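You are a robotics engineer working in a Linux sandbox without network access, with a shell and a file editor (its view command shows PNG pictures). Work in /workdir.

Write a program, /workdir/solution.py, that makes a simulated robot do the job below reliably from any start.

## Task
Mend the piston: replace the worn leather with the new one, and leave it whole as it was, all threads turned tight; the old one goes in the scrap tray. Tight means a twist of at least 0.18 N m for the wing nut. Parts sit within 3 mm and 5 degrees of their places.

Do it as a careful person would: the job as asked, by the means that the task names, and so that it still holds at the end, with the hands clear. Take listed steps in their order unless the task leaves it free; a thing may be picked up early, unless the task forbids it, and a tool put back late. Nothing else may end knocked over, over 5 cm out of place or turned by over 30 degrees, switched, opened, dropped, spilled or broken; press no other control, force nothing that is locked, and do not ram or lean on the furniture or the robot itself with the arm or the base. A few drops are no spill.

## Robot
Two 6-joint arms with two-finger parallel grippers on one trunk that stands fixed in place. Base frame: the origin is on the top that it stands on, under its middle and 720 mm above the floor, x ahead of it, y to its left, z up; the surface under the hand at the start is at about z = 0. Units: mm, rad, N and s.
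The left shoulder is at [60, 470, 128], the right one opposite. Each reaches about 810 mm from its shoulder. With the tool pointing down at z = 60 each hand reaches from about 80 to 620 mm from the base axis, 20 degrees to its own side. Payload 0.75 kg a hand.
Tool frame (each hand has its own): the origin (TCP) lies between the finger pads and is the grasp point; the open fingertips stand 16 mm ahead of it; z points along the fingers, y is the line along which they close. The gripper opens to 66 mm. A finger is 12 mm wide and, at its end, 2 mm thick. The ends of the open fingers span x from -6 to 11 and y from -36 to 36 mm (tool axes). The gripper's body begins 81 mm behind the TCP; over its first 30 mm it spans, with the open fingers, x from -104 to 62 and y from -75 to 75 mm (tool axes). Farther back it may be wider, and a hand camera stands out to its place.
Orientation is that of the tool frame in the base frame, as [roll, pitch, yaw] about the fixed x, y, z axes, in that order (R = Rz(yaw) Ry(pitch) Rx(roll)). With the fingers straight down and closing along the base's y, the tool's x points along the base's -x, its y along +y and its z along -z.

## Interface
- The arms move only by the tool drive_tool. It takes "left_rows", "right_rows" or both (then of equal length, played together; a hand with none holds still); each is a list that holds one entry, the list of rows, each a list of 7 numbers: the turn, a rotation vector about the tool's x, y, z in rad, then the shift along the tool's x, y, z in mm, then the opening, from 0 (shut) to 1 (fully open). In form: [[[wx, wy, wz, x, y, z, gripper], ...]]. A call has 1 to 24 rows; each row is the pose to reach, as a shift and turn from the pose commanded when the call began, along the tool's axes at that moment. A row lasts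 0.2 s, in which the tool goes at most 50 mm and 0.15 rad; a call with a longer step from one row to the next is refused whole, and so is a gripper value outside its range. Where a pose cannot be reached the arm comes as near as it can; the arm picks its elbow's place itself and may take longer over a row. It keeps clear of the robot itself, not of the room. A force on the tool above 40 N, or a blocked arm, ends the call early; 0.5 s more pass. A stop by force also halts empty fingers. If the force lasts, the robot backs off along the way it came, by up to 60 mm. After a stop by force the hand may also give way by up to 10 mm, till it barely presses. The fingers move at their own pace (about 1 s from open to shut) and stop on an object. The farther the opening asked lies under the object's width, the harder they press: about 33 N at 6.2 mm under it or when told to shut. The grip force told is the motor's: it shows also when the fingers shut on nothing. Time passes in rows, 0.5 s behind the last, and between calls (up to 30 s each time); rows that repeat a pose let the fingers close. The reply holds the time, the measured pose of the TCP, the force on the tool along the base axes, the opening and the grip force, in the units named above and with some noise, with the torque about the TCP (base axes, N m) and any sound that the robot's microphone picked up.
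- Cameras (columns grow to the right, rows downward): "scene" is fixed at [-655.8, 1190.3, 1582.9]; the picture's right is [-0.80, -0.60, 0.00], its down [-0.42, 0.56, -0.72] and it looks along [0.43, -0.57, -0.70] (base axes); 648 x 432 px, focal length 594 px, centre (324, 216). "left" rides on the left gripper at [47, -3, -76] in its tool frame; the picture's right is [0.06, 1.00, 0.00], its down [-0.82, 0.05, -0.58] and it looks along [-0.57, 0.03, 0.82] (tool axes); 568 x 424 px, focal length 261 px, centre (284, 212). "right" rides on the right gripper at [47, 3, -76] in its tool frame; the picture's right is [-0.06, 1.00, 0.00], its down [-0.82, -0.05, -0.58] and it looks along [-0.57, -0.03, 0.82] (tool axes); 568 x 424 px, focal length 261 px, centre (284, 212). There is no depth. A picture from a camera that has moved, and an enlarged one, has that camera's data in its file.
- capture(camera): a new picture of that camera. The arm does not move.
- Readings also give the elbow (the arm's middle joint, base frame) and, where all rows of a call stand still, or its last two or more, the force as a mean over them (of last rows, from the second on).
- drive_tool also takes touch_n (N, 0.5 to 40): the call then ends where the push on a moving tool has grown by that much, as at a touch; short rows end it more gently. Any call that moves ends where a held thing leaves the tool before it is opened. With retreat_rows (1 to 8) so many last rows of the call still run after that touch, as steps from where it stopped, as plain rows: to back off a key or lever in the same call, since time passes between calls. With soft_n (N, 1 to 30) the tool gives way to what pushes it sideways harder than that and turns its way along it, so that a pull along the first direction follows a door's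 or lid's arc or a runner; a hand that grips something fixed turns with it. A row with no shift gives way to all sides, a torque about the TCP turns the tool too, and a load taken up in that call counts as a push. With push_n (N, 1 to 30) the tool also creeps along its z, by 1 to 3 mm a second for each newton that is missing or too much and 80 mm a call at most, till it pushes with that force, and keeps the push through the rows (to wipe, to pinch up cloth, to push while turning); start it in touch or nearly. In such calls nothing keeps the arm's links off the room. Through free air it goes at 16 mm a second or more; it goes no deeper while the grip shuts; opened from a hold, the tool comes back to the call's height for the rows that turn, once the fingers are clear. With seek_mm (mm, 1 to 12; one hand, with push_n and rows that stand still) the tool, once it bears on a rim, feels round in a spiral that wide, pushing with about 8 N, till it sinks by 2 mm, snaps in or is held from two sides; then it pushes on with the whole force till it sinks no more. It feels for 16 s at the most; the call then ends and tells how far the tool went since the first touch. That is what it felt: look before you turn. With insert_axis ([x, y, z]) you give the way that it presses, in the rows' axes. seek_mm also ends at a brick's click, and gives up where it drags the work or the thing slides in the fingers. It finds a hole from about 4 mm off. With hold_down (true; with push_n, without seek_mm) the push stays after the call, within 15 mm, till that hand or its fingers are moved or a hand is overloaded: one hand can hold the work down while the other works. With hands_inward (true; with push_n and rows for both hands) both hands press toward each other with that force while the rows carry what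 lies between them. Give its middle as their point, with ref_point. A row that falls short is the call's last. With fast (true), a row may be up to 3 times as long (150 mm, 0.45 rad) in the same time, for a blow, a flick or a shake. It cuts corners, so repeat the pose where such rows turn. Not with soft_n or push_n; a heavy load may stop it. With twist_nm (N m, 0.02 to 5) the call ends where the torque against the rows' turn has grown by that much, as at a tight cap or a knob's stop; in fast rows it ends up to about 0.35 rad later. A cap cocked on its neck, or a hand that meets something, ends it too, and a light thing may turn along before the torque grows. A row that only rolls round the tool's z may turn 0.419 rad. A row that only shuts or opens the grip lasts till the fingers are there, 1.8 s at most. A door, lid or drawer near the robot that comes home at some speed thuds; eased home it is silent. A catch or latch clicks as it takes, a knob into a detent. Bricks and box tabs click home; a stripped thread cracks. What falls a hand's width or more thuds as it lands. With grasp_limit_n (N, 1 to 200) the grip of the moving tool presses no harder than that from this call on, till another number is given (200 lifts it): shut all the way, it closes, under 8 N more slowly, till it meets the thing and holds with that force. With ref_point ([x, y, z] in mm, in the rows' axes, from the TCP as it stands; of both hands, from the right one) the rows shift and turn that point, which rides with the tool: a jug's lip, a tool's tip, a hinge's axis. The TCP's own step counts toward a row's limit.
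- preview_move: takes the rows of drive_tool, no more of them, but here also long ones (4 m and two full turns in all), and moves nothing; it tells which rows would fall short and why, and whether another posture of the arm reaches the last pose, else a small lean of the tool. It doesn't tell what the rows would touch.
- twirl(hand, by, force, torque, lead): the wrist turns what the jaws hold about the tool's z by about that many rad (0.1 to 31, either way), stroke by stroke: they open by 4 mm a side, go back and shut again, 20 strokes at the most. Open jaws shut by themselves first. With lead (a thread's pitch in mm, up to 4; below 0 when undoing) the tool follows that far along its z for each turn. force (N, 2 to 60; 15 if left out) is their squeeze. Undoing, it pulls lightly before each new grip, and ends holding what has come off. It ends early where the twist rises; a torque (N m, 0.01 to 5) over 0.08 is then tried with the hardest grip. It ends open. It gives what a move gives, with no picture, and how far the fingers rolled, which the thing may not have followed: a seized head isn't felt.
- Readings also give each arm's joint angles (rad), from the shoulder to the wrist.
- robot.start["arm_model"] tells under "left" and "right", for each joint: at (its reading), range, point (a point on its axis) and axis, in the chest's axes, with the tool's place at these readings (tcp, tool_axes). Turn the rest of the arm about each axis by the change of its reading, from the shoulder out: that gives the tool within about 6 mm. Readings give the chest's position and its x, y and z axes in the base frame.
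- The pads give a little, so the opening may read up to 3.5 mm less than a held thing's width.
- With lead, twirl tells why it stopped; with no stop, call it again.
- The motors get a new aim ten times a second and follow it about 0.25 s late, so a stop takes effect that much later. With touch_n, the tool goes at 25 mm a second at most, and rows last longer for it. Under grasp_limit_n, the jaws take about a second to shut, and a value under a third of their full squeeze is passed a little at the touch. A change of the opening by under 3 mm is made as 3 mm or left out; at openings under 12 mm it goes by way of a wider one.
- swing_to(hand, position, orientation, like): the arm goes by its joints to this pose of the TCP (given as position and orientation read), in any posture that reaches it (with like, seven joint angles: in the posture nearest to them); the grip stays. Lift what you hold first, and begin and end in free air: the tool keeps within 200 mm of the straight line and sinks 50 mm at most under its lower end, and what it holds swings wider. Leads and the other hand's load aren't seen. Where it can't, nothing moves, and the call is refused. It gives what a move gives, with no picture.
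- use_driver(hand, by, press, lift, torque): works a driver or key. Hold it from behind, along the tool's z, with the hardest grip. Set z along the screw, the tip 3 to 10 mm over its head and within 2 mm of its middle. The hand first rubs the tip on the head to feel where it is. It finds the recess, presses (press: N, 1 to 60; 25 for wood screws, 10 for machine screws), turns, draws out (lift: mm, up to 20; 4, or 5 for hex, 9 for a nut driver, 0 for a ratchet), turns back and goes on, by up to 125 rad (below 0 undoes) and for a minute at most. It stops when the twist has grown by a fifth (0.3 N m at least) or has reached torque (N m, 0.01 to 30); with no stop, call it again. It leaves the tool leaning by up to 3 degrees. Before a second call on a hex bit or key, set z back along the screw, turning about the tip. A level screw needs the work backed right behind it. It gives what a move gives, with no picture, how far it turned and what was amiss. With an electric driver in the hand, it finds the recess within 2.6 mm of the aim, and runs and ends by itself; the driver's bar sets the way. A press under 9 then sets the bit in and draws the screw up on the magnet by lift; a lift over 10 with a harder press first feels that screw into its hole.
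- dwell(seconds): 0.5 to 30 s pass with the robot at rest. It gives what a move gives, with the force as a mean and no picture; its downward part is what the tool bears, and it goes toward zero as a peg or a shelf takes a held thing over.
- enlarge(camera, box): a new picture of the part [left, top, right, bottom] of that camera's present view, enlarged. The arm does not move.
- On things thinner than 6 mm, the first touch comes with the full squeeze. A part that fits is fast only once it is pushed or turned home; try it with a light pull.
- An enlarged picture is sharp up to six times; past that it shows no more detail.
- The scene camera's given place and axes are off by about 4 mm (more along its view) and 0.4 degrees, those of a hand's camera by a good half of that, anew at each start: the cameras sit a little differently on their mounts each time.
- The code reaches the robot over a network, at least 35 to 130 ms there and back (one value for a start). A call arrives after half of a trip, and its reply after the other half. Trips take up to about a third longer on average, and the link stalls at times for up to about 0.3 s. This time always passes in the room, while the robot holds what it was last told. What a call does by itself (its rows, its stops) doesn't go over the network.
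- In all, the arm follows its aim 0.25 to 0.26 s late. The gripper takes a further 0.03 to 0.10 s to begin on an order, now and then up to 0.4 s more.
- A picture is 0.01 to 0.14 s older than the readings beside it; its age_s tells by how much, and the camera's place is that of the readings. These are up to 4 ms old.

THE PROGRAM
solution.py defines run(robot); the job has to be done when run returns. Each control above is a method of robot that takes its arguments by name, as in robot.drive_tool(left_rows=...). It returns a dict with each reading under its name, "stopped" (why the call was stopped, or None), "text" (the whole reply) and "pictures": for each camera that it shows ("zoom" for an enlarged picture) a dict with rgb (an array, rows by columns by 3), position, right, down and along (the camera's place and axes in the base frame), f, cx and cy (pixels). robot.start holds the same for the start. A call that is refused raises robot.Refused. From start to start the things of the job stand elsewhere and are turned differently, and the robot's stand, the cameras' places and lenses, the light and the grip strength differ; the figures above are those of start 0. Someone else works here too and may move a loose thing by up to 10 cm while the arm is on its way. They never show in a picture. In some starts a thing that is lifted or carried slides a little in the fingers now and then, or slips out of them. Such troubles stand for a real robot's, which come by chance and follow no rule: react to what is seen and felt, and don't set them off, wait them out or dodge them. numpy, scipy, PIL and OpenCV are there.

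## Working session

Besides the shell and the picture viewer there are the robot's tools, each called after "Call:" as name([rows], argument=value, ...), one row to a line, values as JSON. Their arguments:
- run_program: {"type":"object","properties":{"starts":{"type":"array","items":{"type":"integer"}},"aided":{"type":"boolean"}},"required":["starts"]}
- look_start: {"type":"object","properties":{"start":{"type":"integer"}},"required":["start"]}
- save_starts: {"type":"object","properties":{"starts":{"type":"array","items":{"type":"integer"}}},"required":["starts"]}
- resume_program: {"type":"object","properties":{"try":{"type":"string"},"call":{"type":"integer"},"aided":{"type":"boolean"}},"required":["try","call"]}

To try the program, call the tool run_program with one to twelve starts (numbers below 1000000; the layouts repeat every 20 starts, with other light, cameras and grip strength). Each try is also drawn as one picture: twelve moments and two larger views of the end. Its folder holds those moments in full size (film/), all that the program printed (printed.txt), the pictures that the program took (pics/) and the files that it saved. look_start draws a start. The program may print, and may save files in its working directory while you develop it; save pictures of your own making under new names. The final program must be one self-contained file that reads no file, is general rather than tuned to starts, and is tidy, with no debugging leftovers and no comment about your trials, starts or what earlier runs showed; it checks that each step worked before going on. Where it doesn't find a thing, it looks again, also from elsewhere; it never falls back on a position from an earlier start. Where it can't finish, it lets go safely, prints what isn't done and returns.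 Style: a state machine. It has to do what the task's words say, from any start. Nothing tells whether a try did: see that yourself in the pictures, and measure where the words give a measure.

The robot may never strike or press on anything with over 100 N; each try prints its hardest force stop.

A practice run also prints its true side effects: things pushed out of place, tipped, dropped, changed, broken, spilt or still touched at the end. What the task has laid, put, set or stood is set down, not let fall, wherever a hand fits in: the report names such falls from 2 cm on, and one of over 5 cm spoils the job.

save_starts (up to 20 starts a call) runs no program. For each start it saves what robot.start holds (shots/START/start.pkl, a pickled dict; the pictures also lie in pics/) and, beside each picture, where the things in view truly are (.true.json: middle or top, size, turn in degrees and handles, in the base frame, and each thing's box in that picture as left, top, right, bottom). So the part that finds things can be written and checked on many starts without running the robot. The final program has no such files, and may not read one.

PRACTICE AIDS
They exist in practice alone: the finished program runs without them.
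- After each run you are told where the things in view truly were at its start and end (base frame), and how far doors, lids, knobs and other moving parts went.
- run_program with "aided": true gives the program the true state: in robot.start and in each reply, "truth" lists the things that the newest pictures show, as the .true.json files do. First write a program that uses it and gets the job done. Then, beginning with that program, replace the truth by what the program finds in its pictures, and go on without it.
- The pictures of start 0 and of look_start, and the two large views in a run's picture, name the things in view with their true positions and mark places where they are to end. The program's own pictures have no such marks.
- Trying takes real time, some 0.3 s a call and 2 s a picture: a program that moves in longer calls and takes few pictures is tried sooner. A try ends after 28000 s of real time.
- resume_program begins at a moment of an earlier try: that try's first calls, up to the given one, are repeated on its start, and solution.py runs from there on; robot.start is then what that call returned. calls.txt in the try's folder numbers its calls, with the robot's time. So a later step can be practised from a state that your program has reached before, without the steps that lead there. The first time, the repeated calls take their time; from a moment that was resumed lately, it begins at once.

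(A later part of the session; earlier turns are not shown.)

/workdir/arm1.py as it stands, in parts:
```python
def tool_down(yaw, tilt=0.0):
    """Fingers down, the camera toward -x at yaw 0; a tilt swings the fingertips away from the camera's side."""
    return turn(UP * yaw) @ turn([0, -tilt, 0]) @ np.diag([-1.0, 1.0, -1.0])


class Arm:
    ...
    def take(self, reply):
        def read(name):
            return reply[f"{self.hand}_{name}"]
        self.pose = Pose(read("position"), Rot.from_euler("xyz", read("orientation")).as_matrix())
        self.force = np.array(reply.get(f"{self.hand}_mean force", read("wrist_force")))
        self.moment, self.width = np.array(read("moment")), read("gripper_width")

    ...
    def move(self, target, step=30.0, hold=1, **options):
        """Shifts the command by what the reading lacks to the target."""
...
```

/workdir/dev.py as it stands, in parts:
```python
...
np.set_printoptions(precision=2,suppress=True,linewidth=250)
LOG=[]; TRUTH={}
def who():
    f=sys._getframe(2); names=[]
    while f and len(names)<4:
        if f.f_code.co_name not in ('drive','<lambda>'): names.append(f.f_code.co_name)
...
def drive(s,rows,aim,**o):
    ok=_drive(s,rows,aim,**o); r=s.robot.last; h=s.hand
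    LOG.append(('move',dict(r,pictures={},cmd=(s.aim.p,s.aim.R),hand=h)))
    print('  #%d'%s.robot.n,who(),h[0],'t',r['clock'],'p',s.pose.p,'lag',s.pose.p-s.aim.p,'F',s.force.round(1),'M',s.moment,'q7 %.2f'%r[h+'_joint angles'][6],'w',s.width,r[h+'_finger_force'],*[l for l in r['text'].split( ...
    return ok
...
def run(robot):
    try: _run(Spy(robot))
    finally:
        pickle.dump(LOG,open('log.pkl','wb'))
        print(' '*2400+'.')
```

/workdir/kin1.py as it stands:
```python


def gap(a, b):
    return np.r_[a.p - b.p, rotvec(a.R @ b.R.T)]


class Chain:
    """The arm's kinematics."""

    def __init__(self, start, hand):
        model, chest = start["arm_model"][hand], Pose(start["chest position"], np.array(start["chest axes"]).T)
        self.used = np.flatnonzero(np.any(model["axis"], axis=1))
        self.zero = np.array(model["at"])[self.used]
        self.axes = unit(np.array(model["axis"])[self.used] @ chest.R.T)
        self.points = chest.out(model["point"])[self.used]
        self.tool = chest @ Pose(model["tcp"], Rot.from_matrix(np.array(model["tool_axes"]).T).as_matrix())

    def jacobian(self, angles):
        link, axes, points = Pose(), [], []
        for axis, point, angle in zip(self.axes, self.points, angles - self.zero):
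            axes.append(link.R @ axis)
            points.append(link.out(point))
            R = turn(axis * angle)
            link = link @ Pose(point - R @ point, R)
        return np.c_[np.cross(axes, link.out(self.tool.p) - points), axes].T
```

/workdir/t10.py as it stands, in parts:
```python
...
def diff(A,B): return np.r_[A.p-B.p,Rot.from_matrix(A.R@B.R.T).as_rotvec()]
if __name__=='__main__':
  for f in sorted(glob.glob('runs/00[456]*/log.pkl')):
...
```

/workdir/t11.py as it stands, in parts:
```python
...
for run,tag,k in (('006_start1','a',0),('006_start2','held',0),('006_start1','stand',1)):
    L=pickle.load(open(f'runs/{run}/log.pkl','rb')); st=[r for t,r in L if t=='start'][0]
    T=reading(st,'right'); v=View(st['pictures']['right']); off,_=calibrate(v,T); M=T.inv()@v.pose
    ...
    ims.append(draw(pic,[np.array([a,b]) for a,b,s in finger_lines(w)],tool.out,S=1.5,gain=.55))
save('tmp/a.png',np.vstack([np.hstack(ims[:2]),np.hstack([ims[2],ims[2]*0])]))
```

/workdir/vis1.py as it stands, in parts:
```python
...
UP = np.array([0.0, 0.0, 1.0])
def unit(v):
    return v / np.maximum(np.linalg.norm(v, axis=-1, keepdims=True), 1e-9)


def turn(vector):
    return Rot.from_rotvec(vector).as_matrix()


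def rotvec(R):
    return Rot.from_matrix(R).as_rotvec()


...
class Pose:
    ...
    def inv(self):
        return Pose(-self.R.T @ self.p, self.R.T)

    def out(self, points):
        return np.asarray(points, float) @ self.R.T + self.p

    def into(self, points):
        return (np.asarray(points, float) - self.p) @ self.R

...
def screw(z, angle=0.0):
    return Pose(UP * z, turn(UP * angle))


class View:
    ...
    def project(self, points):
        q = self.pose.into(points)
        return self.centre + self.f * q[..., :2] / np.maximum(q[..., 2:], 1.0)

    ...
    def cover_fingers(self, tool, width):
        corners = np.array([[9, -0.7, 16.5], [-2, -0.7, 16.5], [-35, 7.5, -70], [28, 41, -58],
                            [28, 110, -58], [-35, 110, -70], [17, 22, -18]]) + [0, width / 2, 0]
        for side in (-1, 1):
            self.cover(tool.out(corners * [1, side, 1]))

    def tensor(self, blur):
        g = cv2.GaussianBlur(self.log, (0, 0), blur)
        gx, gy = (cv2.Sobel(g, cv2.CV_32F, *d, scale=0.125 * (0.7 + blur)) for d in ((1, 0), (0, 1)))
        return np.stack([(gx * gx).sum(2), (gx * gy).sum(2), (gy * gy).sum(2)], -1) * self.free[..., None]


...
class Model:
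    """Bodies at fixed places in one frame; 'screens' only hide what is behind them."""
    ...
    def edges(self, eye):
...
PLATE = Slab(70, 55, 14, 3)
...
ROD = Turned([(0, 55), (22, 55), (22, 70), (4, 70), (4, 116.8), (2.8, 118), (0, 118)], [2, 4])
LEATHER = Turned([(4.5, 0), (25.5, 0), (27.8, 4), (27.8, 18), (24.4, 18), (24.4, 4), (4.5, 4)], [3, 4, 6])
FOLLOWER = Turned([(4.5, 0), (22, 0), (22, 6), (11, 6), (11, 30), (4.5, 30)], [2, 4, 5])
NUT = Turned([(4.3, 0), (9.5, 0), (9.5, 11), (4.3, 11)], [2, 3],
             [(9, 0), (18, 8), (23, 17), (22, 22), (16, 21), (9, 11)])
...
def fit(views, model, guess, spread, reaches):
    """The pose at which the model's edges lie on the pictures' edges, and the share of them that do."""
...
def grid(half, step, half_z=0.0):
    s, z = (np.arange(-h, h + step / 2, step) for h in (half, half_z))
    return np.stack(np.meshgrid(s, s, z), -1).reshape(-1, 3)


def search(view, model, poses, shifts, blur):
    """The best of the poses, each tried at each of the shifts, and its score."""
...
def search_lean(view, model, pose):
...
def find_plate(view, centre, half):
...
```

```bash
cd /workdir && python - <<'E'
import numpy as np,re
o=[]
for r in ('010_start2','010_start9'):
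    L=[l for l in open(f'runs/{r}/printed.txt') if l.startswith(('S ','lag'))]
    print([l.strip() for l in L if l.startswith('lag')])
    A=np.array([[float(x) for x in re.findall(r'-?\d+\.?\d*',l)] for l in L if l.startswith('S')])
    o+= [A[:len(A)//2],A[len(A)//2:]]
for i in range(len(o[0])):
    print('%4d'%o[0][i,0],' | '.join(' '.join('%3.0f'%x for x in a[i,1:]) for a in o))
E
```

```text
['lag [ -1.35   5.39  10.67   2.34 -13.7   -1.58]', 'lag [ -2.99  15.42  15.09  -0.21 -25.39  -5.45]']
['lag [  0.45   1.83  19.07   6.84 -22.12   4.44]', 'lag [ -1.44  16.11  12.9    0.44 -23.26  -5.18]']
   0   0   1   0  -1   1   1 |  -1   0   1   1  -1  -1 |   0   1  -1  -1   1   0 |  -0   0   1   0  -1  -0
   5   2   8   2  -0  -0   3 |   0   4   2   0  -5   0 |   2   7   1   3  -1   7 |  -1   0   2   0  -2  -1
  10   4  10   1  -1   1   5 |  -1  12   2   1  -4  -1 |   4   7   6   3  -8   9 |  -0  11   3  -0  -2  -0
  15   4  16   1   4   3   4 |   3  11   3   1  -4   0 |   4   8   9   8  -9   9 |   4  13   3  -1  -2   4
  20   6  17  -0   4   3   6 |   3  20   2  10   1   1 |   8  20   1   8   2  13 |   5  16   2   5  -1   7
  25   6  23  -1  10   6   6 |   4  25   1  10   2   3 |   9  23  -1   8   4  14 |   8  20   2   7   1   8
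  30  10  26  -0  10   5  18 |   8  25   2   8   2   7 |  11  26  -3   9   5  27 |  10  27   0   6   5  13
  25  10  27  -1  10   8  19 |   8  25   1   9   5   6 |  11  27  -5  11   9  27 |  10  27  -1   7   5  12
  20  11  29  -4  10  11  19 |   7  27   1   8   2   6 |  11  26  -3  11   6  18 |   9  28  -2   7   3  10
  15  10  28  -2   8   8   9 |   5  27   1   8   2   6 |  11  25  -1   9   0  19 |   9  28  -2   7   2   9
  10   7  28  -3   5   9   7 |   4  25   5   5  -8   5 |  11  26  -2   8   2  18 |   7  27   1   4  -2   8
   5   5  27  -2   4   7   7 |   0  26   4   3  -7   4 |   6  25   1   7  -1  15 |   5  26   2   1  -3   1
   0   1  28  -3   5   2   1 |   1  24   7   0  -8   1 |   5  25   5   1  -3  13 |   0  26   3   1  -3  -4
  -5   1  26   3  -2  -1   1 |  -6  23   8   2  -8  -9 |   3  24   7   1  -5  10 |  -1  21   6  -1  -7  -5
 -10  -2  26   5  -4  -2  -7 |  -7  14  13  -0 -12 -16 |  -0  24  16  -0 -14  -2 |  -4  20   6  -1  -6  -7
 -15  -1  26   8  -5  -5  -8 |  -8  14  14  -0 -13 -19 |  -1  24  17  -0 -14  -2 |  -7  11   9  -4  -8 -17
 -20  -8  19  12  -8  -9 -13 | -10   6  16  -6 -15 -17 |  -2  14  25  -5 -20  -4 |  -7   5  15  -6 -13 -18
 -25  -7  18  12 -10 -10 -15 | -10  -2  21 -10 -19 -15 |  -4  13  25  -5 -20  -6 |  -8   1  18 -10 -16 -17
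 -30 -10   8  19 -11 -19 -17 | -14  -7  23 -11 -19 -20 |  -5  10  25  -9 -22  -7 | -13  -3  20  -9 -17 -20
 -35 -12   2  24 -11 -21 -18 | -15  -9  25 -12 -20 -26 | -10   7  24  -9 -20 -12 | -14  -9  22 -11 -18 -28
 -40 -15   2  22 -12 -18 -20 | -16 -18  30 -15 -23 -25 | -10  -2  31 -12 -26 -12 | -15 -15  26 -13 -21 -26
 -45 -17  -9  30 -15 -26 -29 | -19 -24  33 -18 -28 -29 | -14  -3  28 -11 -25 -16 | -18 -17  27 -15 -22 -28
 -50 -19  -9  30 -17 -25 -29 | -19 -26  34 -18 -28 -34 | -15 -11  33 -16 -28 -25 | -22 -24  32 -14 -28 -39
 -55 -21 -10  29 -17 -24 -31 | -22 -33  39 -22 -35 -34 | -17 -11  33 -16 -28 -27 | -24 -32  37 -15 -32 -44
 -60 -21 -20  34 -23 -28 -31 | -27 -36  42 -20 -35 -43 | -20 -18  35 -19 -30 -31 | -27 -33  38 -17 -33 -43
 -55 -21 -20  35 -23 -28 -32 | -26 -37  43 -23 -37 -40 | -20 -21  43 -20 -37 -31 | -27 -34  38 -17 -33 -43
 -50 -21 -20  34 -23 -28 -31 | -27 -37  42 -16 -36 -45 | -19 -20  40 -20 -33 -31 | -26 -34  38 -17 -33 -42
 -45 -20 -21  36 -22 -27 -31 | -27 -37  42 -16 -36 -45 | -19 -22  42 -20 -36 -30 | -25 -34  39 -15 -32 -40
 -40 -18 -20  34 -19 -27 -29 | -23 -37  43 -15 -33 -31 | -17 -21  41 -18 -30 -19 | -19 -33  37 -17 -24 -32
 -35 -17 -21  35 -13 -22 -27 | -17 -36  41 -15 -33 -26 | -14 -21  40 -14 -30 -14 | -16 -34  37 -16 -25 -27
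 -30 -15 -21  34 -13 -22 -25 | -15 -31  39 -15 -24 -26 | -13 -22  38  -9 -27 -13 | -11 -32  35 -17 -23 -20
 -25 -11 -19  30 -13 -15 -21 | -13 -28  37 -13 -24 -24 | -11 -21  36  -9 -26 -11 | -12 -26  32 -10 -20 -22
 -20  -9 -17  23 -10  -8 -12 | -12 -24  35  -8 -24 -22 |  -9 -21  35  -9 -25  -9 | -12 -25  32 -10 -21 -22
 -15 -10 -16  21  -5 -13 -13 |  -9 -16  30  -7 -18 -12 |  -6 -19  33  -7 -22  -7 |  -8 -16  27 -11 -17 -10
 -10  -8 -15  20  -5 -13 -13 |  -5 -12  27  -9 -16  -7 |  -4 -13  27  -5 -19  -4 |  -6 -16  26 -11 -16  -7
  -5  -2  -2  12  -5  -1  -8 |  -5 -12  27  -3 -18  -9 |  -3  -9  25  -2 -19  -3 |  -6  -6  21  -3 -12 -12
   0   0  -1  13  -5  -2  -6 |  -3  -3  22  -2 -11  -8 |   0  -6  22  -2 -17   0 |  -5  -6  18  -3 -10 -11
   5   2   4  12  -4  -2   4 |  -1  -2  22  -2 -13  -5 |   1   1  16   2  -9   1 |  -0   2  14  -2  -6   3
  10   4   9  11  -2  -2   6 |  -1   8  15   5  -6  -3 |   3   8  13   3  -7  12 |   3   6  12  -2  -5   6
  15   6  15   8  -0  -0   9 |   3   8  14   4  -5   1 |   5  14   7   4  -2  13 |   3  12   5   5   3   3
  20   8  19   5   0   3   8 |   4  17  11   6  -1   9 |   8  14   8   5  -3  18 |   5  13   5   5   3   4
  25  10  23   3   8   4  10 |   7  20   8   5  -0  13 |   8  25  -1  11   6  19 |   7  21   4   4   1  16
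  30  10  31  -4  10   9  11 |   7  23   8  12  -0  10 |  11  26   1  11   3  21 |   8  30  -2  11   6  14
```

```bash
cd /workdir && sed -i "s/print(' '\*2400+'.')/print('\\\\n'*1)/" dev.py && python - <<'E'
s=open('dev.py').read()
s=s.replace("LOG=[]; TRUTH={}","LOG=[]; TRUTH={}\nimport builtins\nOUT=open('dev.txt','w')\ndef print(*a): builtins.print(*a,file=OUT,flush=True)")
open('dev.py','w').write(s)
E
cat > exp5.py <<'E'

def run(robot):
    R=Arm(robot,'right');L=Arm(robot,'left'); K=Chain(robot.start,'right')
    st=robot.start
    r=robot.swing_to(hand='right',position=st['right_position'],orientation=st['right_orientation'],like=st['right_joint angles']); print(r['text']); R.take(r); print('lag0',gap(R.aim,R.pose))
    print(robot.preview_move(right_rows=[[[0,0,0,0,0,10,1]]])['text'])
    L.move(Pose([200,300,276],tool_down(0)))
    for p,wig in (([230,-20,175],0),([230,-20,175],1),([230,-260,75],1)):
        R.move(Pose([p[0]-20,p[1]-40,200],tool_down(0))); R.move(Pose(p,tool_down(0)))
        q=lambda: np.array(robot.last['right_joint angles'])[K.used]
        q0=q(); J=K.jacobian(q0); A=R.aim; P0=R.pose
        amp=np.array([.4,1,-.6,.4,.5,.6]); l0=np.linalg.solve(J,gap(A,P0))*1000
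        for s in list(range(0,30,4))+list(range(10,-60,-4))+list(range(-30,10,4)):
            d=J@(amp*s/1000); T=Pose(A.p+d[:3],turn(d[3:])@A.R); D=R.aim.inv()@T; W=D@screw(0,.05*wig)
            R.drive([np.r_[rotvec(W.R),W.p],np.r_[rotvec(D.R),D.p]],T)
            print('S',s,l0+amp*s-np.linalg.solve(J,gap(R.pose,P0))*1000)
E
cat vis1.py kin1.py arm1.py exp5.py dev.py > solution.py && python -c "import solution"
```

```text
(no output)
```

Call:
run_program(starts=[2], aided=true)

```text
start 2: the program ran to its end; ended at 117 s after 117 calls; force stops 0; side effects: none; picture: runs/011_start2/film.png
truly, at the start (base frame, mm): clamped piston rod middle [247.0, -23.0, 59.0], turned -99.0 degrees; new leather middle [294.0, -185.0, 17.0], turned -105.0 degrees; brass follower middle [247.0, -23.0, 89.0], turned -99.0 degrees; wing nut middle [247.0, -23.0, 115.0], turned -99.0 degrees; worn leather middle [247.0, -23.0, 79.0], turned -99.0 degrees; plunger scrap top [198.0, 179.0, 4.0], turned -92.0 degrees; spares board middle [253.0, -215.0, 15.0], turned -86.0 degrees; piston leaflet middle [490.0, -58.0, 133.0], turned -91.0 degrees; scrap tray middle [198.0, 179.0, 14.0], turned -92.0 degrees
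truly, at the end (base frame, mm): clamped piston rod middle [247.0, -23.0, 59.0], turned -99.0 degrees; new leather middle [294.0, -185.0, 17.0], turned -105.0 degrees; brass follower middle [247.0, -23.0, 89.0], turned -99.0 degrees; wing nut middle [247.0, -23.0, 115.0], turned -99.0 degrees; worn leather middle [247.0, -23.0, 79.0], turned -99.0 degrees; plunger scrap top [198.0, 179.0, 4.0], turned -92.0 degrees; spares board middle [253.0, -215.0, 15.0], turned -86.0 degrees; scrap tray middle [198.0, 179.0, 14.0], turned -92.0 degrees; piston leaflet middle [490.0, -58.0, 133.0], turned -91.0 degrees
```

```bash
cd /workdir && grep -v '^S \|^  #\|^left_' runs/011_start2/dev.txt | head -30; python - <<'E'
import numpy as np,re
L=[l for l in open(f'runs/011_start2/dev.txt') if l.startswith(('S '))]
A=np.array([[float(x) for x in re.findall(r'-?\d+\.?\d*',l)] for l in L if l.startswith('S')])
o=np.split(A,3)
for i in range(len(o[0])):
    print('%4d'%o[0][i,0],' | '.join(' '.join('%3.0f'%x for x in a[i,1:]) for a in o))
E
```

```text
clock: 0.9
right_position: [311.3, -170.2, 277.0]
right_orientation: [-3.131, -0.007, -3.141]
right_wrist_force: [-1.4, -0.1, 0.9]
right_moment: [0.0, 0.01, -0.03]
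right_gripper_width: 65.9
right_finger_force: 0.1
right_joint angles: [0.874, 0.136, 0.0, 1.236, 0.0, 1.784, 0.873]
right_elbow: [123.8, -394.0, 417.0]
chest position: [-0.1, 0.2, 127.8]
chest axes: [[1.0, 0.0, 0.0], [0.0, 1.0, 0.0], [0.0, 0.0, 1.0]]
lag0 [-0.6  0.1  0.7  0.   0.  -0. ]
every row is in reach


   0  -1  -3 -17  -0   1  -6 |  -1  -8  -8   1  -3  -3 |   1   4  -2  -1   1   1
   4   0  -3 -17   2   0  -4 |   1  -4 -10   1   2  -5 |   1   2  -6   1   1  -3
   8   3   2 -21   2   6  -1 |   3  -1 -14   0   5  -6 |   3  -1  -8   3   1  -2
  12   2  -3 -14   4   3   1 |   4  -1 -16  -1   7  -2 |   1  -1 -11   4   0  -7
  16   2  -4 -14   5   3   2 |   1  -6 -13   1   2  -3 |   3  -1 -11   1  -1  -4
  20   1  -3 -17   5   5   2 |   3  -4 -15  -0   3  -7 |   1   2 -13   3   2  -8
  24   1  -2 -18   7   6   3 |   4  -4 -14  -2  -0  -1 |   4   5 -14  -2   2   1
  28  -0  -1 -19   7   7   2 |   4  -4 -15  -1   1  -3 |   2   4 -14   1  -2  -7
  10   1 -18 -10  -3   2  -0 |  -1 -23  -3  -1  -1  -3 |  -0 -17  -1   0  -6  -4
   6  -0 -23  -5  -5  -2  -2 |   1 -26  -2  -1  -3  -3 |  -2 -21   0   4  -2 -12
   2  -1 -27  -3   0  -1  -4 |   1 -31  -3   3  -1  -5 |  -1 -25  -1   3  -1  -7
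  -2  -2 -31  -1  -1  -3  -5 |  -0 -33  -8  -1   2  -3 |   1 -25   0   2  -2  -7
  -6  -2 -34   1  -2  -2   2 |  -1 -36  -6  -3   1  -4 |   1 -26   2   1  -3 -10
 -10  -2 -38   2  -3  -4   1 |  -2 -39  -5  -1   1 -11 |   2 -26  -0  -2  -0   2
 -14  -3 -41  -2  -2   1  -1 |  -2 -41  -3   2  -1  -7 |   0 -25   2   2  -5 -11
 -18  -4 -44  -1  -3  -1  -3 |  -0 -41  -2   0  -5  -2 |   3 -22  -1   0  -2  -5
 -22  -2 -47  -1  -4  -1  -2 |   0 -40  -3   0  -1  -6 |   3 -23   0  -2  -3  -1
 -26  -1 -48   1  -5  -4  -2 |  -1 -40  -4  -1  -3  -6 |   1 -28   2  -1  -4  -5
 -30  -3 -46   3  -0  -4  -6 |  -1 -44  -1  -1  -3  -7 |   0 -25   2  -3  -2  -1
 -34  -2 -49   4  -2  -5  -6 |  -0 -42  -2  -2   2  -2 |  -1 -23   3  -1  -3  -7
 -38  -3 -44  -1   0   2   0 |  -2 -42  -1   0   1  -7 |  -2 -25   3  -1  -5  -3
 -42  -2 -47   1  -2  -1   0 |  -2 -43   0  -1  -2  -8 |   2 -28   5  -3  -7  -6
 -46  -2 -54   9  -2  -8   0 |  -2 -41  -0  -0  -1  -6 |  -0 -23   2   1  -4  -8
 -50  -1 -43   1  -2   1   0 |  -1 -41  -1  -1  -1  -2 |   1 -24   2  -3  -5  -2
 -54  -2 -44   2  -3  -3  -2 |  -2 -42  -1  -0  -0  -7 |  -1 -23   4   0  -6  -5
 -58  -1 -47   4  -4  -5  -4 |  -1 -41  -2  -2   0  -3 |   2 -25   3  -4  -6  -3
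 -30   3 -19 -14   2   6   7 |   3 -12 -19   2   5  -7 |   2  -1 -11   0  -2  -8
 -26   2 -14 -15   3   7   6 |   3 -10 -11  -0  -2  -8 |   2   2 -13   2   1 -11
 -22   2 -11 -15   3   5  -1 |   1  -6 -12   2  -1  -2 |  -0   2 -13   1   2  -9
 -18   1  -8 -15   4   5  -0 |   0  -6 -11   4  -1 -10 |   2   1 -13  -1   4  -4
 -14   2  -6 -14   6   1   1 |   2  -8  -7   3  -5  -8 |   3   5 -15   1   6  -2
 -10   1  -3 -14   6   2   1 |   0  -7 -10   5  -2  -7 |  -0   0 -12   3   3 -12
  -6   2  -2 -17   6   5   5 |   1  -5 -15   4   0  -7 |   3   4 -14  -1   3  -5
  -2   1  -4 -15   7   3   5 |   0  -4 -13   5  -2  -5 |   0   1 -13   1   1  -7
   2   1  -1 -16   8   4   5 |   2  -7 -10  -1  -2  -3 |  -1   3 -14   3   3 -12
   6   0  -3 -17   7   5  -2 |   2  -5 -12   1   1  -7 |   3   1 -14  -0   3  -6
```

```bash
cd /workdir && cat > bench.py <<'E'
import pickle,numpy as np,cv2
np.set_printoptions(precision=2,suppress=True,linewidth=220)
def load(run,M):
    L=pickle.load(open(f'runs/{run}/log.pkl','rb')); out={}
    for t,r in L:
        if t!='pic': continue
        v=M.View(r['pic']); v.tool=M.Pose(*r['tool']); v.pose=M.Pose(*r['cam']) if 'cam' in r else v.pose+v.tool.R@-r['off']; v.cover_fingers(v.tool,r['width'])
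        v.raw=r['pic']['rgb']; v.info=r; out[r['n']]=v
    return out
def show(v,items=(),S=1.0,gain=.7,mask=False,text=''):
    im=cv2.resize(np.clip(255*(v.raw/255.)**gain,0,255).astype(np.uint8),None,fx=S,fy=S,interpolation=cv2.INTER_CUBIC)
    if mask: im[cv2.resize(v.free,im.shape[1::-1])<.5,2]=120
    for model,pose in items:
        P=model.edges(pose.into(v.pose.p))[0]
        for u in v.project(pose.out(P))*S-.5: cv2.circle(im,tuple(np.round(u*16).astype(int)),12,(0,255,255),-1,cv2.LINE_AA,4)
    cv2.putText(im,'%s %s'%(v.info['n'],text),(4,14),0,.45,(255,255,255),1)
    return im
def sheet(ims,cols,f='tmp/a.png'):
    ims=list(ims); h,w=ims[0].shape[:2]; ims=[cv2.resize(i,(w,h)) for i in ims]
    ims+=[ims[0]*0]*(-len(ims)%cols)
    cv2.imwrite(f,np.vstack([np.hstack(ims[i:i+cols]) for i in range(0,len(ims),cols)])[...,::-1])
E
python - <<'E'
import vis1; from bench import *
V=load('009_start1',vis1)
print([(n,v.info['who'].split('<')[1][4:],v.info['who'][:1]) for n,v in V.items() if n<420])
sheet([show(V[n],S=.75,mask=True) for n in (99,102,106,110,115,116,118,121,139,166,182,185,199,213,215,218)],4)
E
```

```text
[(4, 'stand', 'l'), (5, 'stand', 'z'), (8, 'stand', 'l'), (9, 'stand', 'z'), (11, 'stand', 'l'), (12, 'stand', 'z'), (77, '', 'l'), (83, 'stand', 'l'), (84, 'stand', 'z'), (85, 'part', 'l'), (86, 'part', 'z'), (90, 'stand', 'l'), (91, 'stand', 'z'), (99, 'part', 'l'), (100, 'part', 'z'), (102, 'part', 'l'), (103, 'part', 'z'), (106, 'part', 'l'), (107, 'part', 'z'), (110, 'part', 'l'), (111, 'part', 'z'), (115, 'part', 'l'), (116, 'part', 'z'), (118, 'part', 'l'), (119, 'part', 'z'), (121, '', 'l'), (124, 'stand', 'l'), (125, 'stand', 'z'), (130, 'stand', 'l'), (131, 'stand', 'z'), (139, 'part', 'l'), (140, 'part', 'z'), (166, 'part', 'l'), (167, 'part',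 'z'), (170, 'part', 'l'), (171, 'part', 'z'), (174, 'part', 'l'), (175, 'part', 'z'), (179, 'part', 'l'), (180, 'part', 'z'), (182, 'part', 'l'), (183, 'part', 'z'), (185, '', 'l'), (189, 'stand', 'l'), (190, 'stand', 'z'), (193, 'stand', 'l'), (194, 'stand', 'z'), (199, 'part', 'l'), (200, 'part', 'z'), (210, 'part', 'l'), (211, 'part', 'z'), (213, '', 'l'), (215, '', 'l'), (218, 'part', 'l'), (219, 'part', 'z'), (222, '', 'l'), (229, 'stand', 'l'), (230, 'stand', 'z'), (233, 'part', 'l'), (234, 'part', 'z'), (239, 'part', 'l'), (240, 'part', 'z'), (245, 'part', 'l'), (246, 'part', 'z'), (249, 'part', 'l'), (250, 'part', 'z'), (255, 'part', 'l'), (256, 'part', 'z'), (281, 'part', 'l'), (282, 'part', 'z'), (285, 'stand', 'l'), (286, 'stand', 'z'), (289, 'part', 'l'), (290, 'part', 'z'), (293, 'part', 'l'), (294, 'part', 'z'), (298, 'part', 'l'), (299, 'part', 'z'), (302, 'part', 'l'), (303, 'part', 'z'), (312, 'part', 'l'), (313, 'part', 'z'), (330, 'part', 'l'), (331, 'part', 'z'), (335, 'stand', 'l'), (336, 'stand', 'z'), (339, 'part', 'l'), (340, 'part', 'z'), (343, 'part', 'l'), (344, 'part', 'z'), (349, 'part', 'l'), (350, 'part', 'z'), (353, 'part', 'l'), (354, 'part', 'z'), (362, 'part', 'l'), (363, 'part', 'z'), (376, 'part', 'l'), (377, 'part', 'z'), (379, '', 'l'), (386, '', 'l'), (393, '', 'l'), (400, '', 'l'), (405, '', 'l'), (412, '', 'l'), (419, '', 'l')]
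```

View /workdir/tmp/a.png

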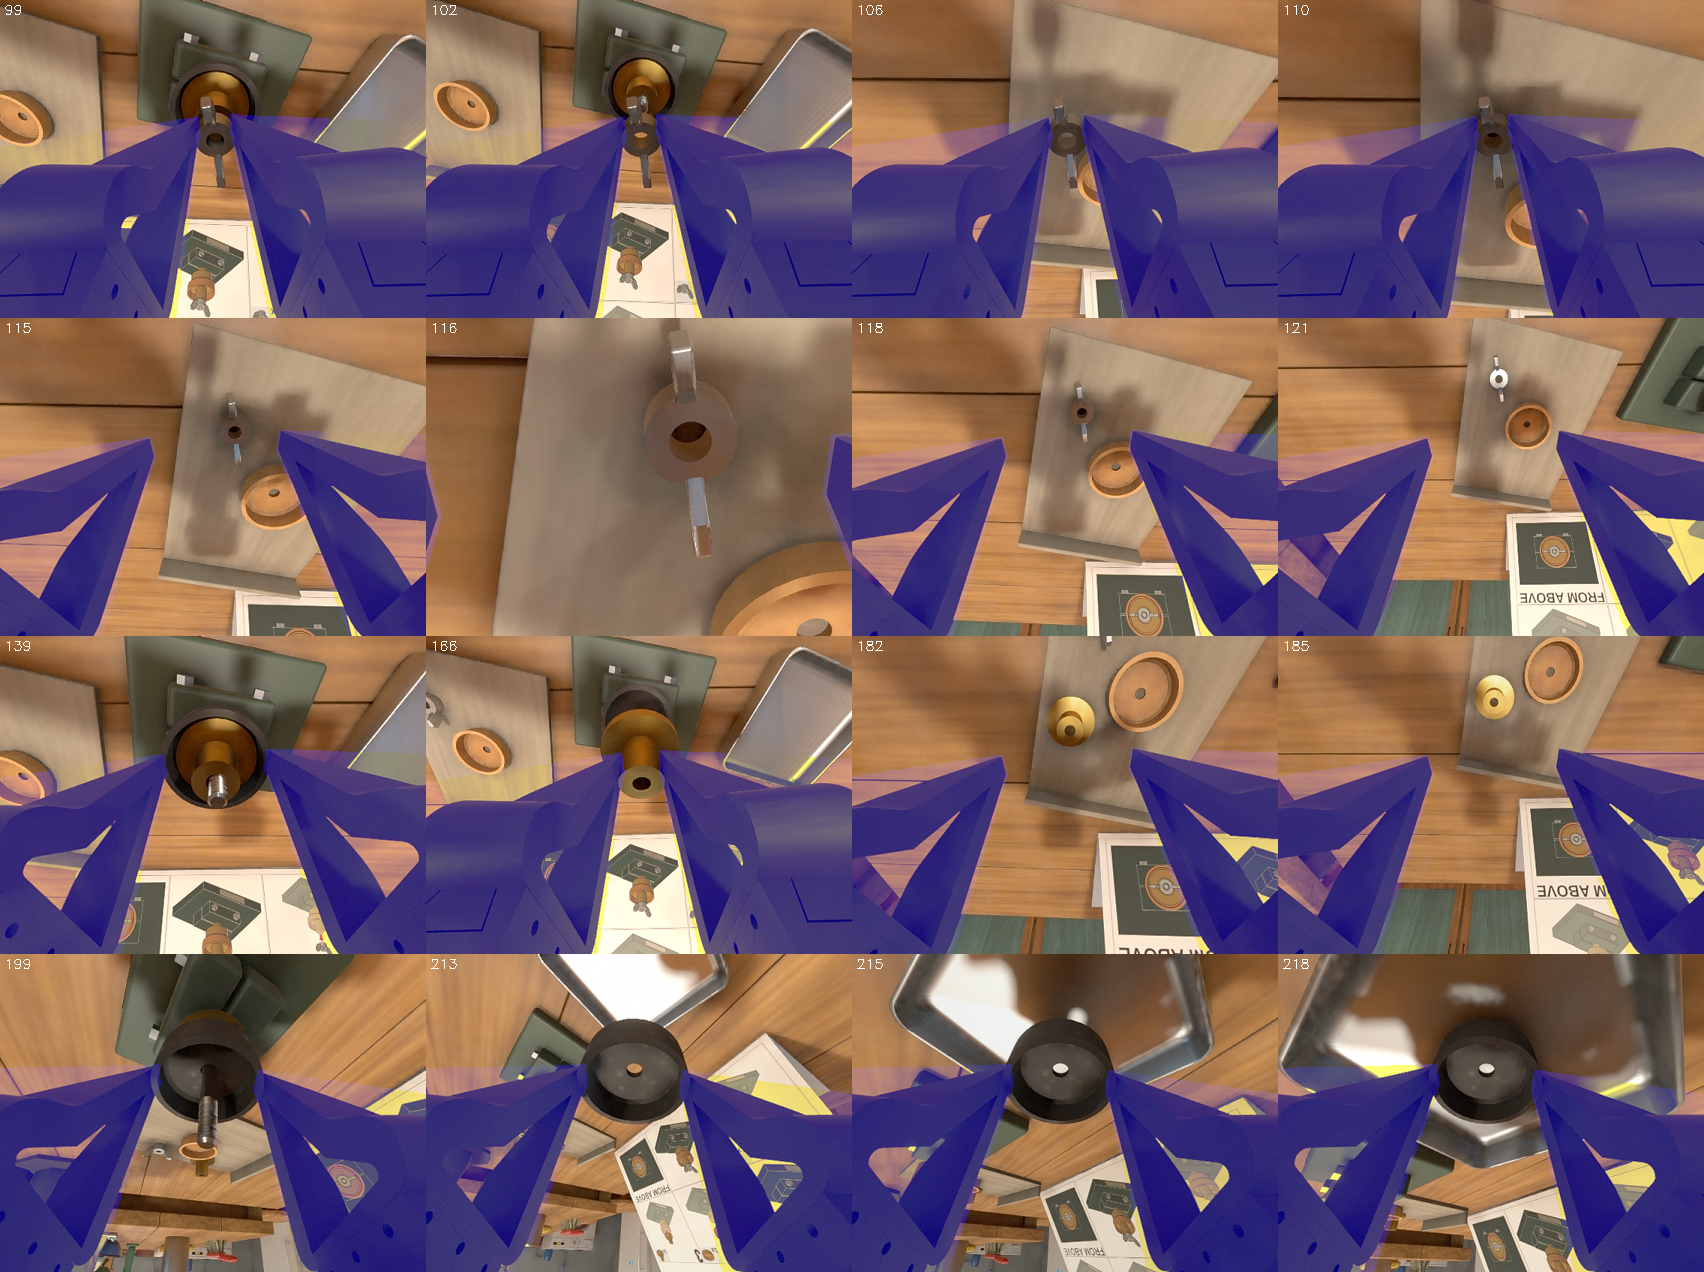

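```bash
cd /workdir && cat > t13.py <<'E'
import vis1; from vis1 import *; from bench import *
V=load('009_start1',vis1)
ims=[]
def at(v,name,h):
    t=v.info['truth'][name]; return Pose(np.array(t['centre'])+[-2,-3,2-h],turn([0.005,.03,0])@turn(UP*np.radians(t['yaw'])))
for n,body,name,h in ((85,NUT,'wing nut',11),(99,NUT,'wing nut',11),(102,NUT,'wing nut',11),(115,NUT,'wing nut',11),(139,FOLLOWER,'brass follower',15),(179,FOLLOWER,'brass follower',15),(182,FOLLOWER,'brass follower',15),(239,LEATHER,'new leather',9),(249,LEATHER,'new leather',9)):
    v,z=V[n],V[n+1]; m=Model([(body,Pose())])
    p,s=search(v,m,[at(v,name,h)],grid(8,1,8),1.6)
    p,_=fit([v],m,p,[5,5,5,.03,.03,.2],[2,1.5,1.2])
    z2=z if z.project(p.p)[1]>0 else v
    p,q=fit([z2],m,p,[3,3,3,.03,.03,.1],[1.2,1,.8,.6]); L=v.tool.inv()@p
    print(n,s,q,p.p,p.axis*57.3,L.p,v.info['truth'][name]['centre'])
    ims.append(show(z2,[(m,p)]))
sheet(ims,3)
E
python t13.py
```

```text
85 0.6307109640563431 0.94893515 [223.36 -13.22 113.14] [ 1.85 -0.57 57.27] [-0.11  0.71 38.66] [225.0, -10.0, 122.0]
99 0.49221685255320213 0.963247 [226.03 -13.32 110.65] [ 1.48 -0.66 57.28] [-0.98 -0.24 19.08] [225.0, -10.0, 123.0]
102 0.43851900730821464 0.82873946 [229.74 -13.28 139.16] [ 1.45 -0.31 57.28] [-2.34 -0.25 20.99] [227.0, -10.0, 153.0]
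115 0.4160154242628211 0.8741031 [ 218.87 -237.51    6.14] [ 1.64 -0.53 57.27] [-3.57 13.18 56.47] [221.0, -237.0, 19.0]
139 0.7036418689524757 0.95268035 [223.77 -13.36  76.19] [ 1.78 -1.05 57.26] [ 0.94  0.72 28.84] [225.0, -10.0, 89.0]
179 0.8332441221671248 0.9570304 [ 294.95 -258.46    8.29] [ 1.83 -1.15 57.26] [-2.76  3.69 75.83] [298.0, -259.0, 23.0]
182 0.7444520655821958 0.96625674 [ 293.42 -257.36    8.49] [ 1.87 -1.28 57.26] [ -2.44   3.85 113.87] [298.0, -259.0, 23.0]
239 0.9519048223366776 0.98012894 [ 271.18 -201.48    9.87] [ 1.61 -0.65 57.27] [ 1.93 -0.08 50.86] [274.0, -200.0, 17.0]
249 0.6957111315038669 0.6887029 [ 285.12 -197.98  151.91] [ 0.89 -0.78 57.29] [-1.1   0.06 27.28] [286.0, -197.0, 166.0]
```

View /workdir/tmp/a.png

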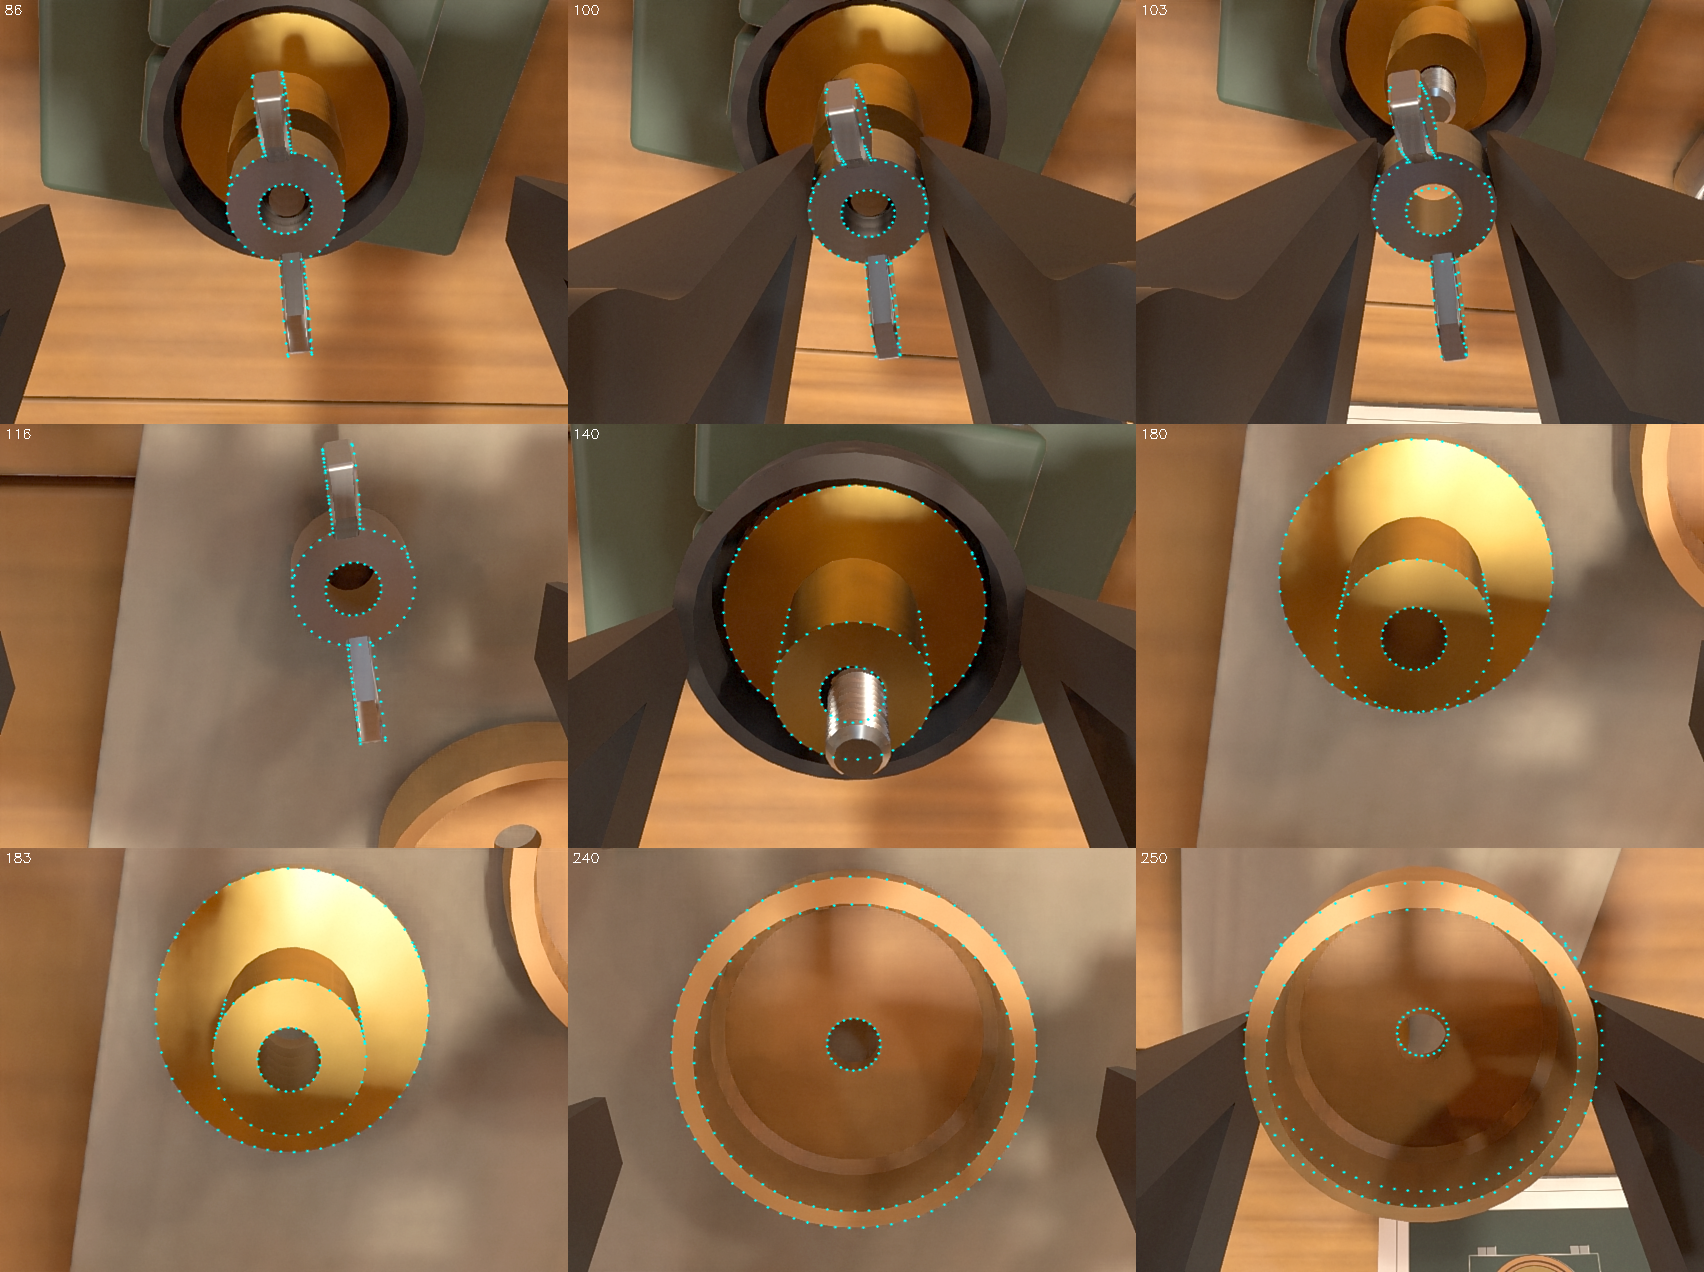

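```bash
cd /workdir && cat > t14.py <<'E'
import vis1; from vis1 import *; from bench import *
V=load('009_start1',vis1)
def stack(n): return [(PLATE,Pose()),(ROD,Pose())]+[(LEATHER,screw(70)),(FOLLOWER,screw(74))][:n]
def stand(n,k,scr=()):
    v,z=V[n],V[n+1]; g,sc=find_plate(v,[225,-10],40)
    p1,_=fit([v],Model(stack(k)[:1],stack(k)[1:]+list(scr)),g,[20,20,20,.1,.1,.1],[10,6,4,3,2])
    full=Model(stack(k),scr); p1,s=search_lean(v,full,p1)
    p2,_=fit([v],full,p1,[20,20,20,.1,.1,.1],[1.5,1.5,1.2])
    return fit([v,z],full,p2,[2,2,2,.01,.01,.01],[1.2,1,.8,.6])[0]
class Ring:
    def __init__(s,r,z): s.r,s.z=r,z
    def holds(s,q): return np.zeros(q.shape[:-1],bool)
    def lines(s,eye):
        a=np.linspace(0,2*np.pi,90,endpoint=False); yield np.c_[s.r*np.cos(a),s.r*np.sin(a),0*a+s.z],np.c_[-np.sin(a),np.cos(a),0*a]
def ring(z,S,r,h,scr):
    best=[]; F=z.tensor(.8)
    P,T,_=Model([(Ring(r,h),Pose())],scr).edges(S.into(z.pose.p))
    if len(P)<8: return None
    for dr in np.arange(-1.2,1.21,.05):
        dz=np.arange(-3,3.1,.1)
        Q=P*[1+dr/r,1+dr/r,1]+dz[:,None,None]*UP
        uv=z.project(S.out(Q)); t=unit(z.project(S.out(Q+.1*T))-uv); xx,xy,yy=np.moveaxis(z.read(F,uv),-1,0)
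        sc=np.maximum(xx*t[...,1]**2-2*xy*t[...,0]*t[...,1]+yy*t[...,0]**2,0)**.3
        sc=sc.mean(1); best.append((sc.max(),r+dr,h+dz[sc.argmax()]))
    return np.array(max(best))[[1,2,0]]
if __name__=='__main__':
  ims=[]
  for n,k,nz in ((4,2,104),(8,2,104),(11,2,104),(83,2,111),(90,2,111),(124,2,0),(130,2,0),(189,1,0),(193,1,0),(229,0,0),(285,1,0)):
    yaw=np.radians(V[n].info['truth']['wing nut']['yaw'])
    scr=[(NUT,screw(nz))] if nz else []
    S=stand(n,k,scr); al=stack(k)+scr
    R=[(2.8,118),(4,116.8)]+([(9.5,nz+11),(4.3,nz+11),(9.5,nz)] if nz else [])+([(11,104),(11,80),(22,80)] if k>1 else [])+([(27.8,88),(24.4,88)] if k else [(22,70),(22,55),(4,70)])+([(4.5,74),(22.5,74),(24.4,76)] if k==1 else [])+([(4.5,104)] if k==2 and not nz else [])
    print(n,S.out(118*UP),S.axis*57.3,*['\n    ' *(i%5==0)+'%s>%s'%(r,ring(V[n+1],S,*r,al)) for i,r in enumerate(R)])
    if n in (8,11,130,193,229,285): ims.append(show(V[n+1],[(Model(al),S)]))
  sheet(ims,3)
E
python t14.py
```

```text
4 [221.93 -14.62 119.53] [ 1.45 -0.18 57.28] 
    (2.8, 118)>[  4.   116.1    0.48] (4, 116.8)>[  4.35 115.7    0.52] (9.5, 115)>[  9.4  115.5    0.33] (4.3, 115)>[  4.3  115.5    0.65] (9.5, 104)>[  9.55 104.7    0.43] 
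    (11, 104)>[  9.8  105.3    0.41] (11, 80)>[10.9  79.7   0.33] (22, 80)>[21.95 79.9   0.85] (27.8, 88)>[27.9  87.3   0.38] (24.4, 88)>[24.5  88.    0.66]
8 [223.43 -13.46 121.34] [ 1.86 -0.37 57.27] 
    (2.8, 118)>[  2.85 118.     0.67] (4, 116.8)>[  2.85 118.     0.67] (9.5, 115)>[  9.35 115.     0.52] (4.3, 115)>[  3.85 115.     0.66] (9.5, 104)>[  9.45 104.1    0.46] 
    (11, 104)>[  9.8  105.3    0.42] (11, 80)>[10.95 80.    0.42] (22, 80)>[21.9  79.8   0.94] (27.8, 88)>[27.7  87.5   0.48] (24.4, 88)>[24.35 87.8   0.71]
11 [225.38 -15.96 121.11] [ 2.52 -0.49 57.24] 
    (2.8, 118)>[  3.9  115.3    0.57] (4, 116.8)>[  4.2  116.     0.64] (9.5, 115)>[  9.4  115.2    0.62] (4.3, 115)>[  4.2  116.1    0.69] (9.5, 104)>[  9.4 104.    0.6] 
    (11, 104)>[  9.8  105.8    0.48] (11, 80)>[10.95 79.7   0.51] (22, 80)>[21.95 79.5   0.97] (27.8, 88)>[27.75 87.3   0.42] (24.4, 88)>[24.45 87.6   0.72]
83 [223.2  -13.21 121.69] [ 1.94 -0.42 57.27] 
    (2.8, 118)>[  3.05 118.1    0.59] (4, 116.8)>[  3.1  117.     0.61] (9.5, 122)>[  9.5  121.4    0.46] (4.3, 122)>[  4.25 121.2    0.6 ] (9.5, 111)>[  9.4 109.9   0.6] 
    (11, 104)>[ 10.75 103.3    0.41] (11, 80)>[10.85 78.6   0.41] (22, 80)>[21.95 79.2   0.98] (27.8, 88)>[27.7  87.    0.44] (24.4, 88)>[24.4  87.3   0.73]
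90 [223.12 -13.3  121.76] [ 1.92 -0.45 57.27] 
    (2.8, 118)>[  2.95 117.6    0.63] (4, 116.8)>[  3.1  117.1    0.64] (9.5, 122)>[  9.5  121.5    0.43] (4.3, 122)>[  4.25 121.4    0.57] (9.5, 111)>[  9.3  109.5    0.58] 
    (11, 104)>[ 10.75 103.5    0.42] (11, 80)>[10.9  78.9   0.45] (22, 80)>[21.9  79.4   0.98] (27.8, 88)>[27.7  87.1   0.45] (24.4, 88)>[24.4  87.5   0.74]
124 [223.25 -13.47 120.97] [ 1.86 -0.29 57.27] 
    (2.8, 118)>[  2.85 118.2    0.87] (4, 116.8)>[  2.85 118.2    0.87] (11, 104)>[ 10.85 104.3    0.46] (11, 80)>[10.95 79.9   0.53] (22, 80)>[21.95 79.8   0.95] 
    (27.8, 88)>[27.75 87.5   0.48] (24.4, 88)>[24.4  87.9   0.71] (4.5, 104)>[  4.05 104.1    1.14]
130 [224.48 -13.27 120.47] [ 2.21 -0.24 57.26] 
    (2.8, 118)>[  2.85 117.9    0.84] (4, 116.8)>[  2.85 117.9    0.84] (11, 104)>[ 10.85 104.2    0.5 ] (11, 80)>[10.95 80.2   0.46] (22, 80)>[21.95 80.1   0.91] 
    (27.8, 88)>[27.75 87.8   0.51] (24.4, 88)>[24.45 88.1   0.71] (4.5, 104)>[  4.05 104.1    0.95]
189 [224.69  -4.27 117.94] [ 2.03  0.42 57.26] 
    (2.8, 118)>[  3.6  117.5    0.39] (4, 116.8)>[  3.6  117.5    0.39] (27.8, 88)>[27.8  88.1   0.59] (24.4, 88)>[24.5  88.1   0.65] (4.5, 74)>[ 4.5  74.2   0.53] 
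    (22.5, 74)>[23.7  76.7   0.42] (24.4, 76)>[23.95 76.3   0.44]
193 [226.27  -4.39 118.84] [ 2.08  0.53 57.26] 
    (2.8, 118)>[  2.75 116.6    0.41] (4, 116.8)>[  4.65 114.7    0.43] (27.8, 88)>[27.75 87.9   0.56] (24.4, 88)>[24.5  87.9   0.61] (4.5, 74)>[ 4.5  74.2   0.58] 
    (22.5, 74)>[23.7  76.6   0.37] (24.4, 76)>[23.95 76.2   0.39]
229 [224.85 -13.45 122.22] [ 2.65 -0.43 57.24] 
    (2.8, 118)>[  3.2  115.     0.55] (4, 116.8)>[  2.95 113.8    0.81] (22, 70)>[21.35 67.    0.53] (22, 55)>[20.8  58.    0.35] (4, 70)>[ 4.1  67.    0.28]
285 [222.27 -13.36 122.56] [ 1.1  -0.36 57.29] 
    (2.8, 118)>[  2.9  121.     0.64] (4, 116.8)>[  3.55 118.7    0.49] (27.8, 88)>[27.85 87.8   0.71] (24.4, 88)>[24.5  87.9   0.64] (4.5, 74)>[ 4.5  74.9   0.63] 
    (22.5, 74)>[21.6  74.9   0.33] (24.4, 76)>[23.6  77.6   0.31]
```

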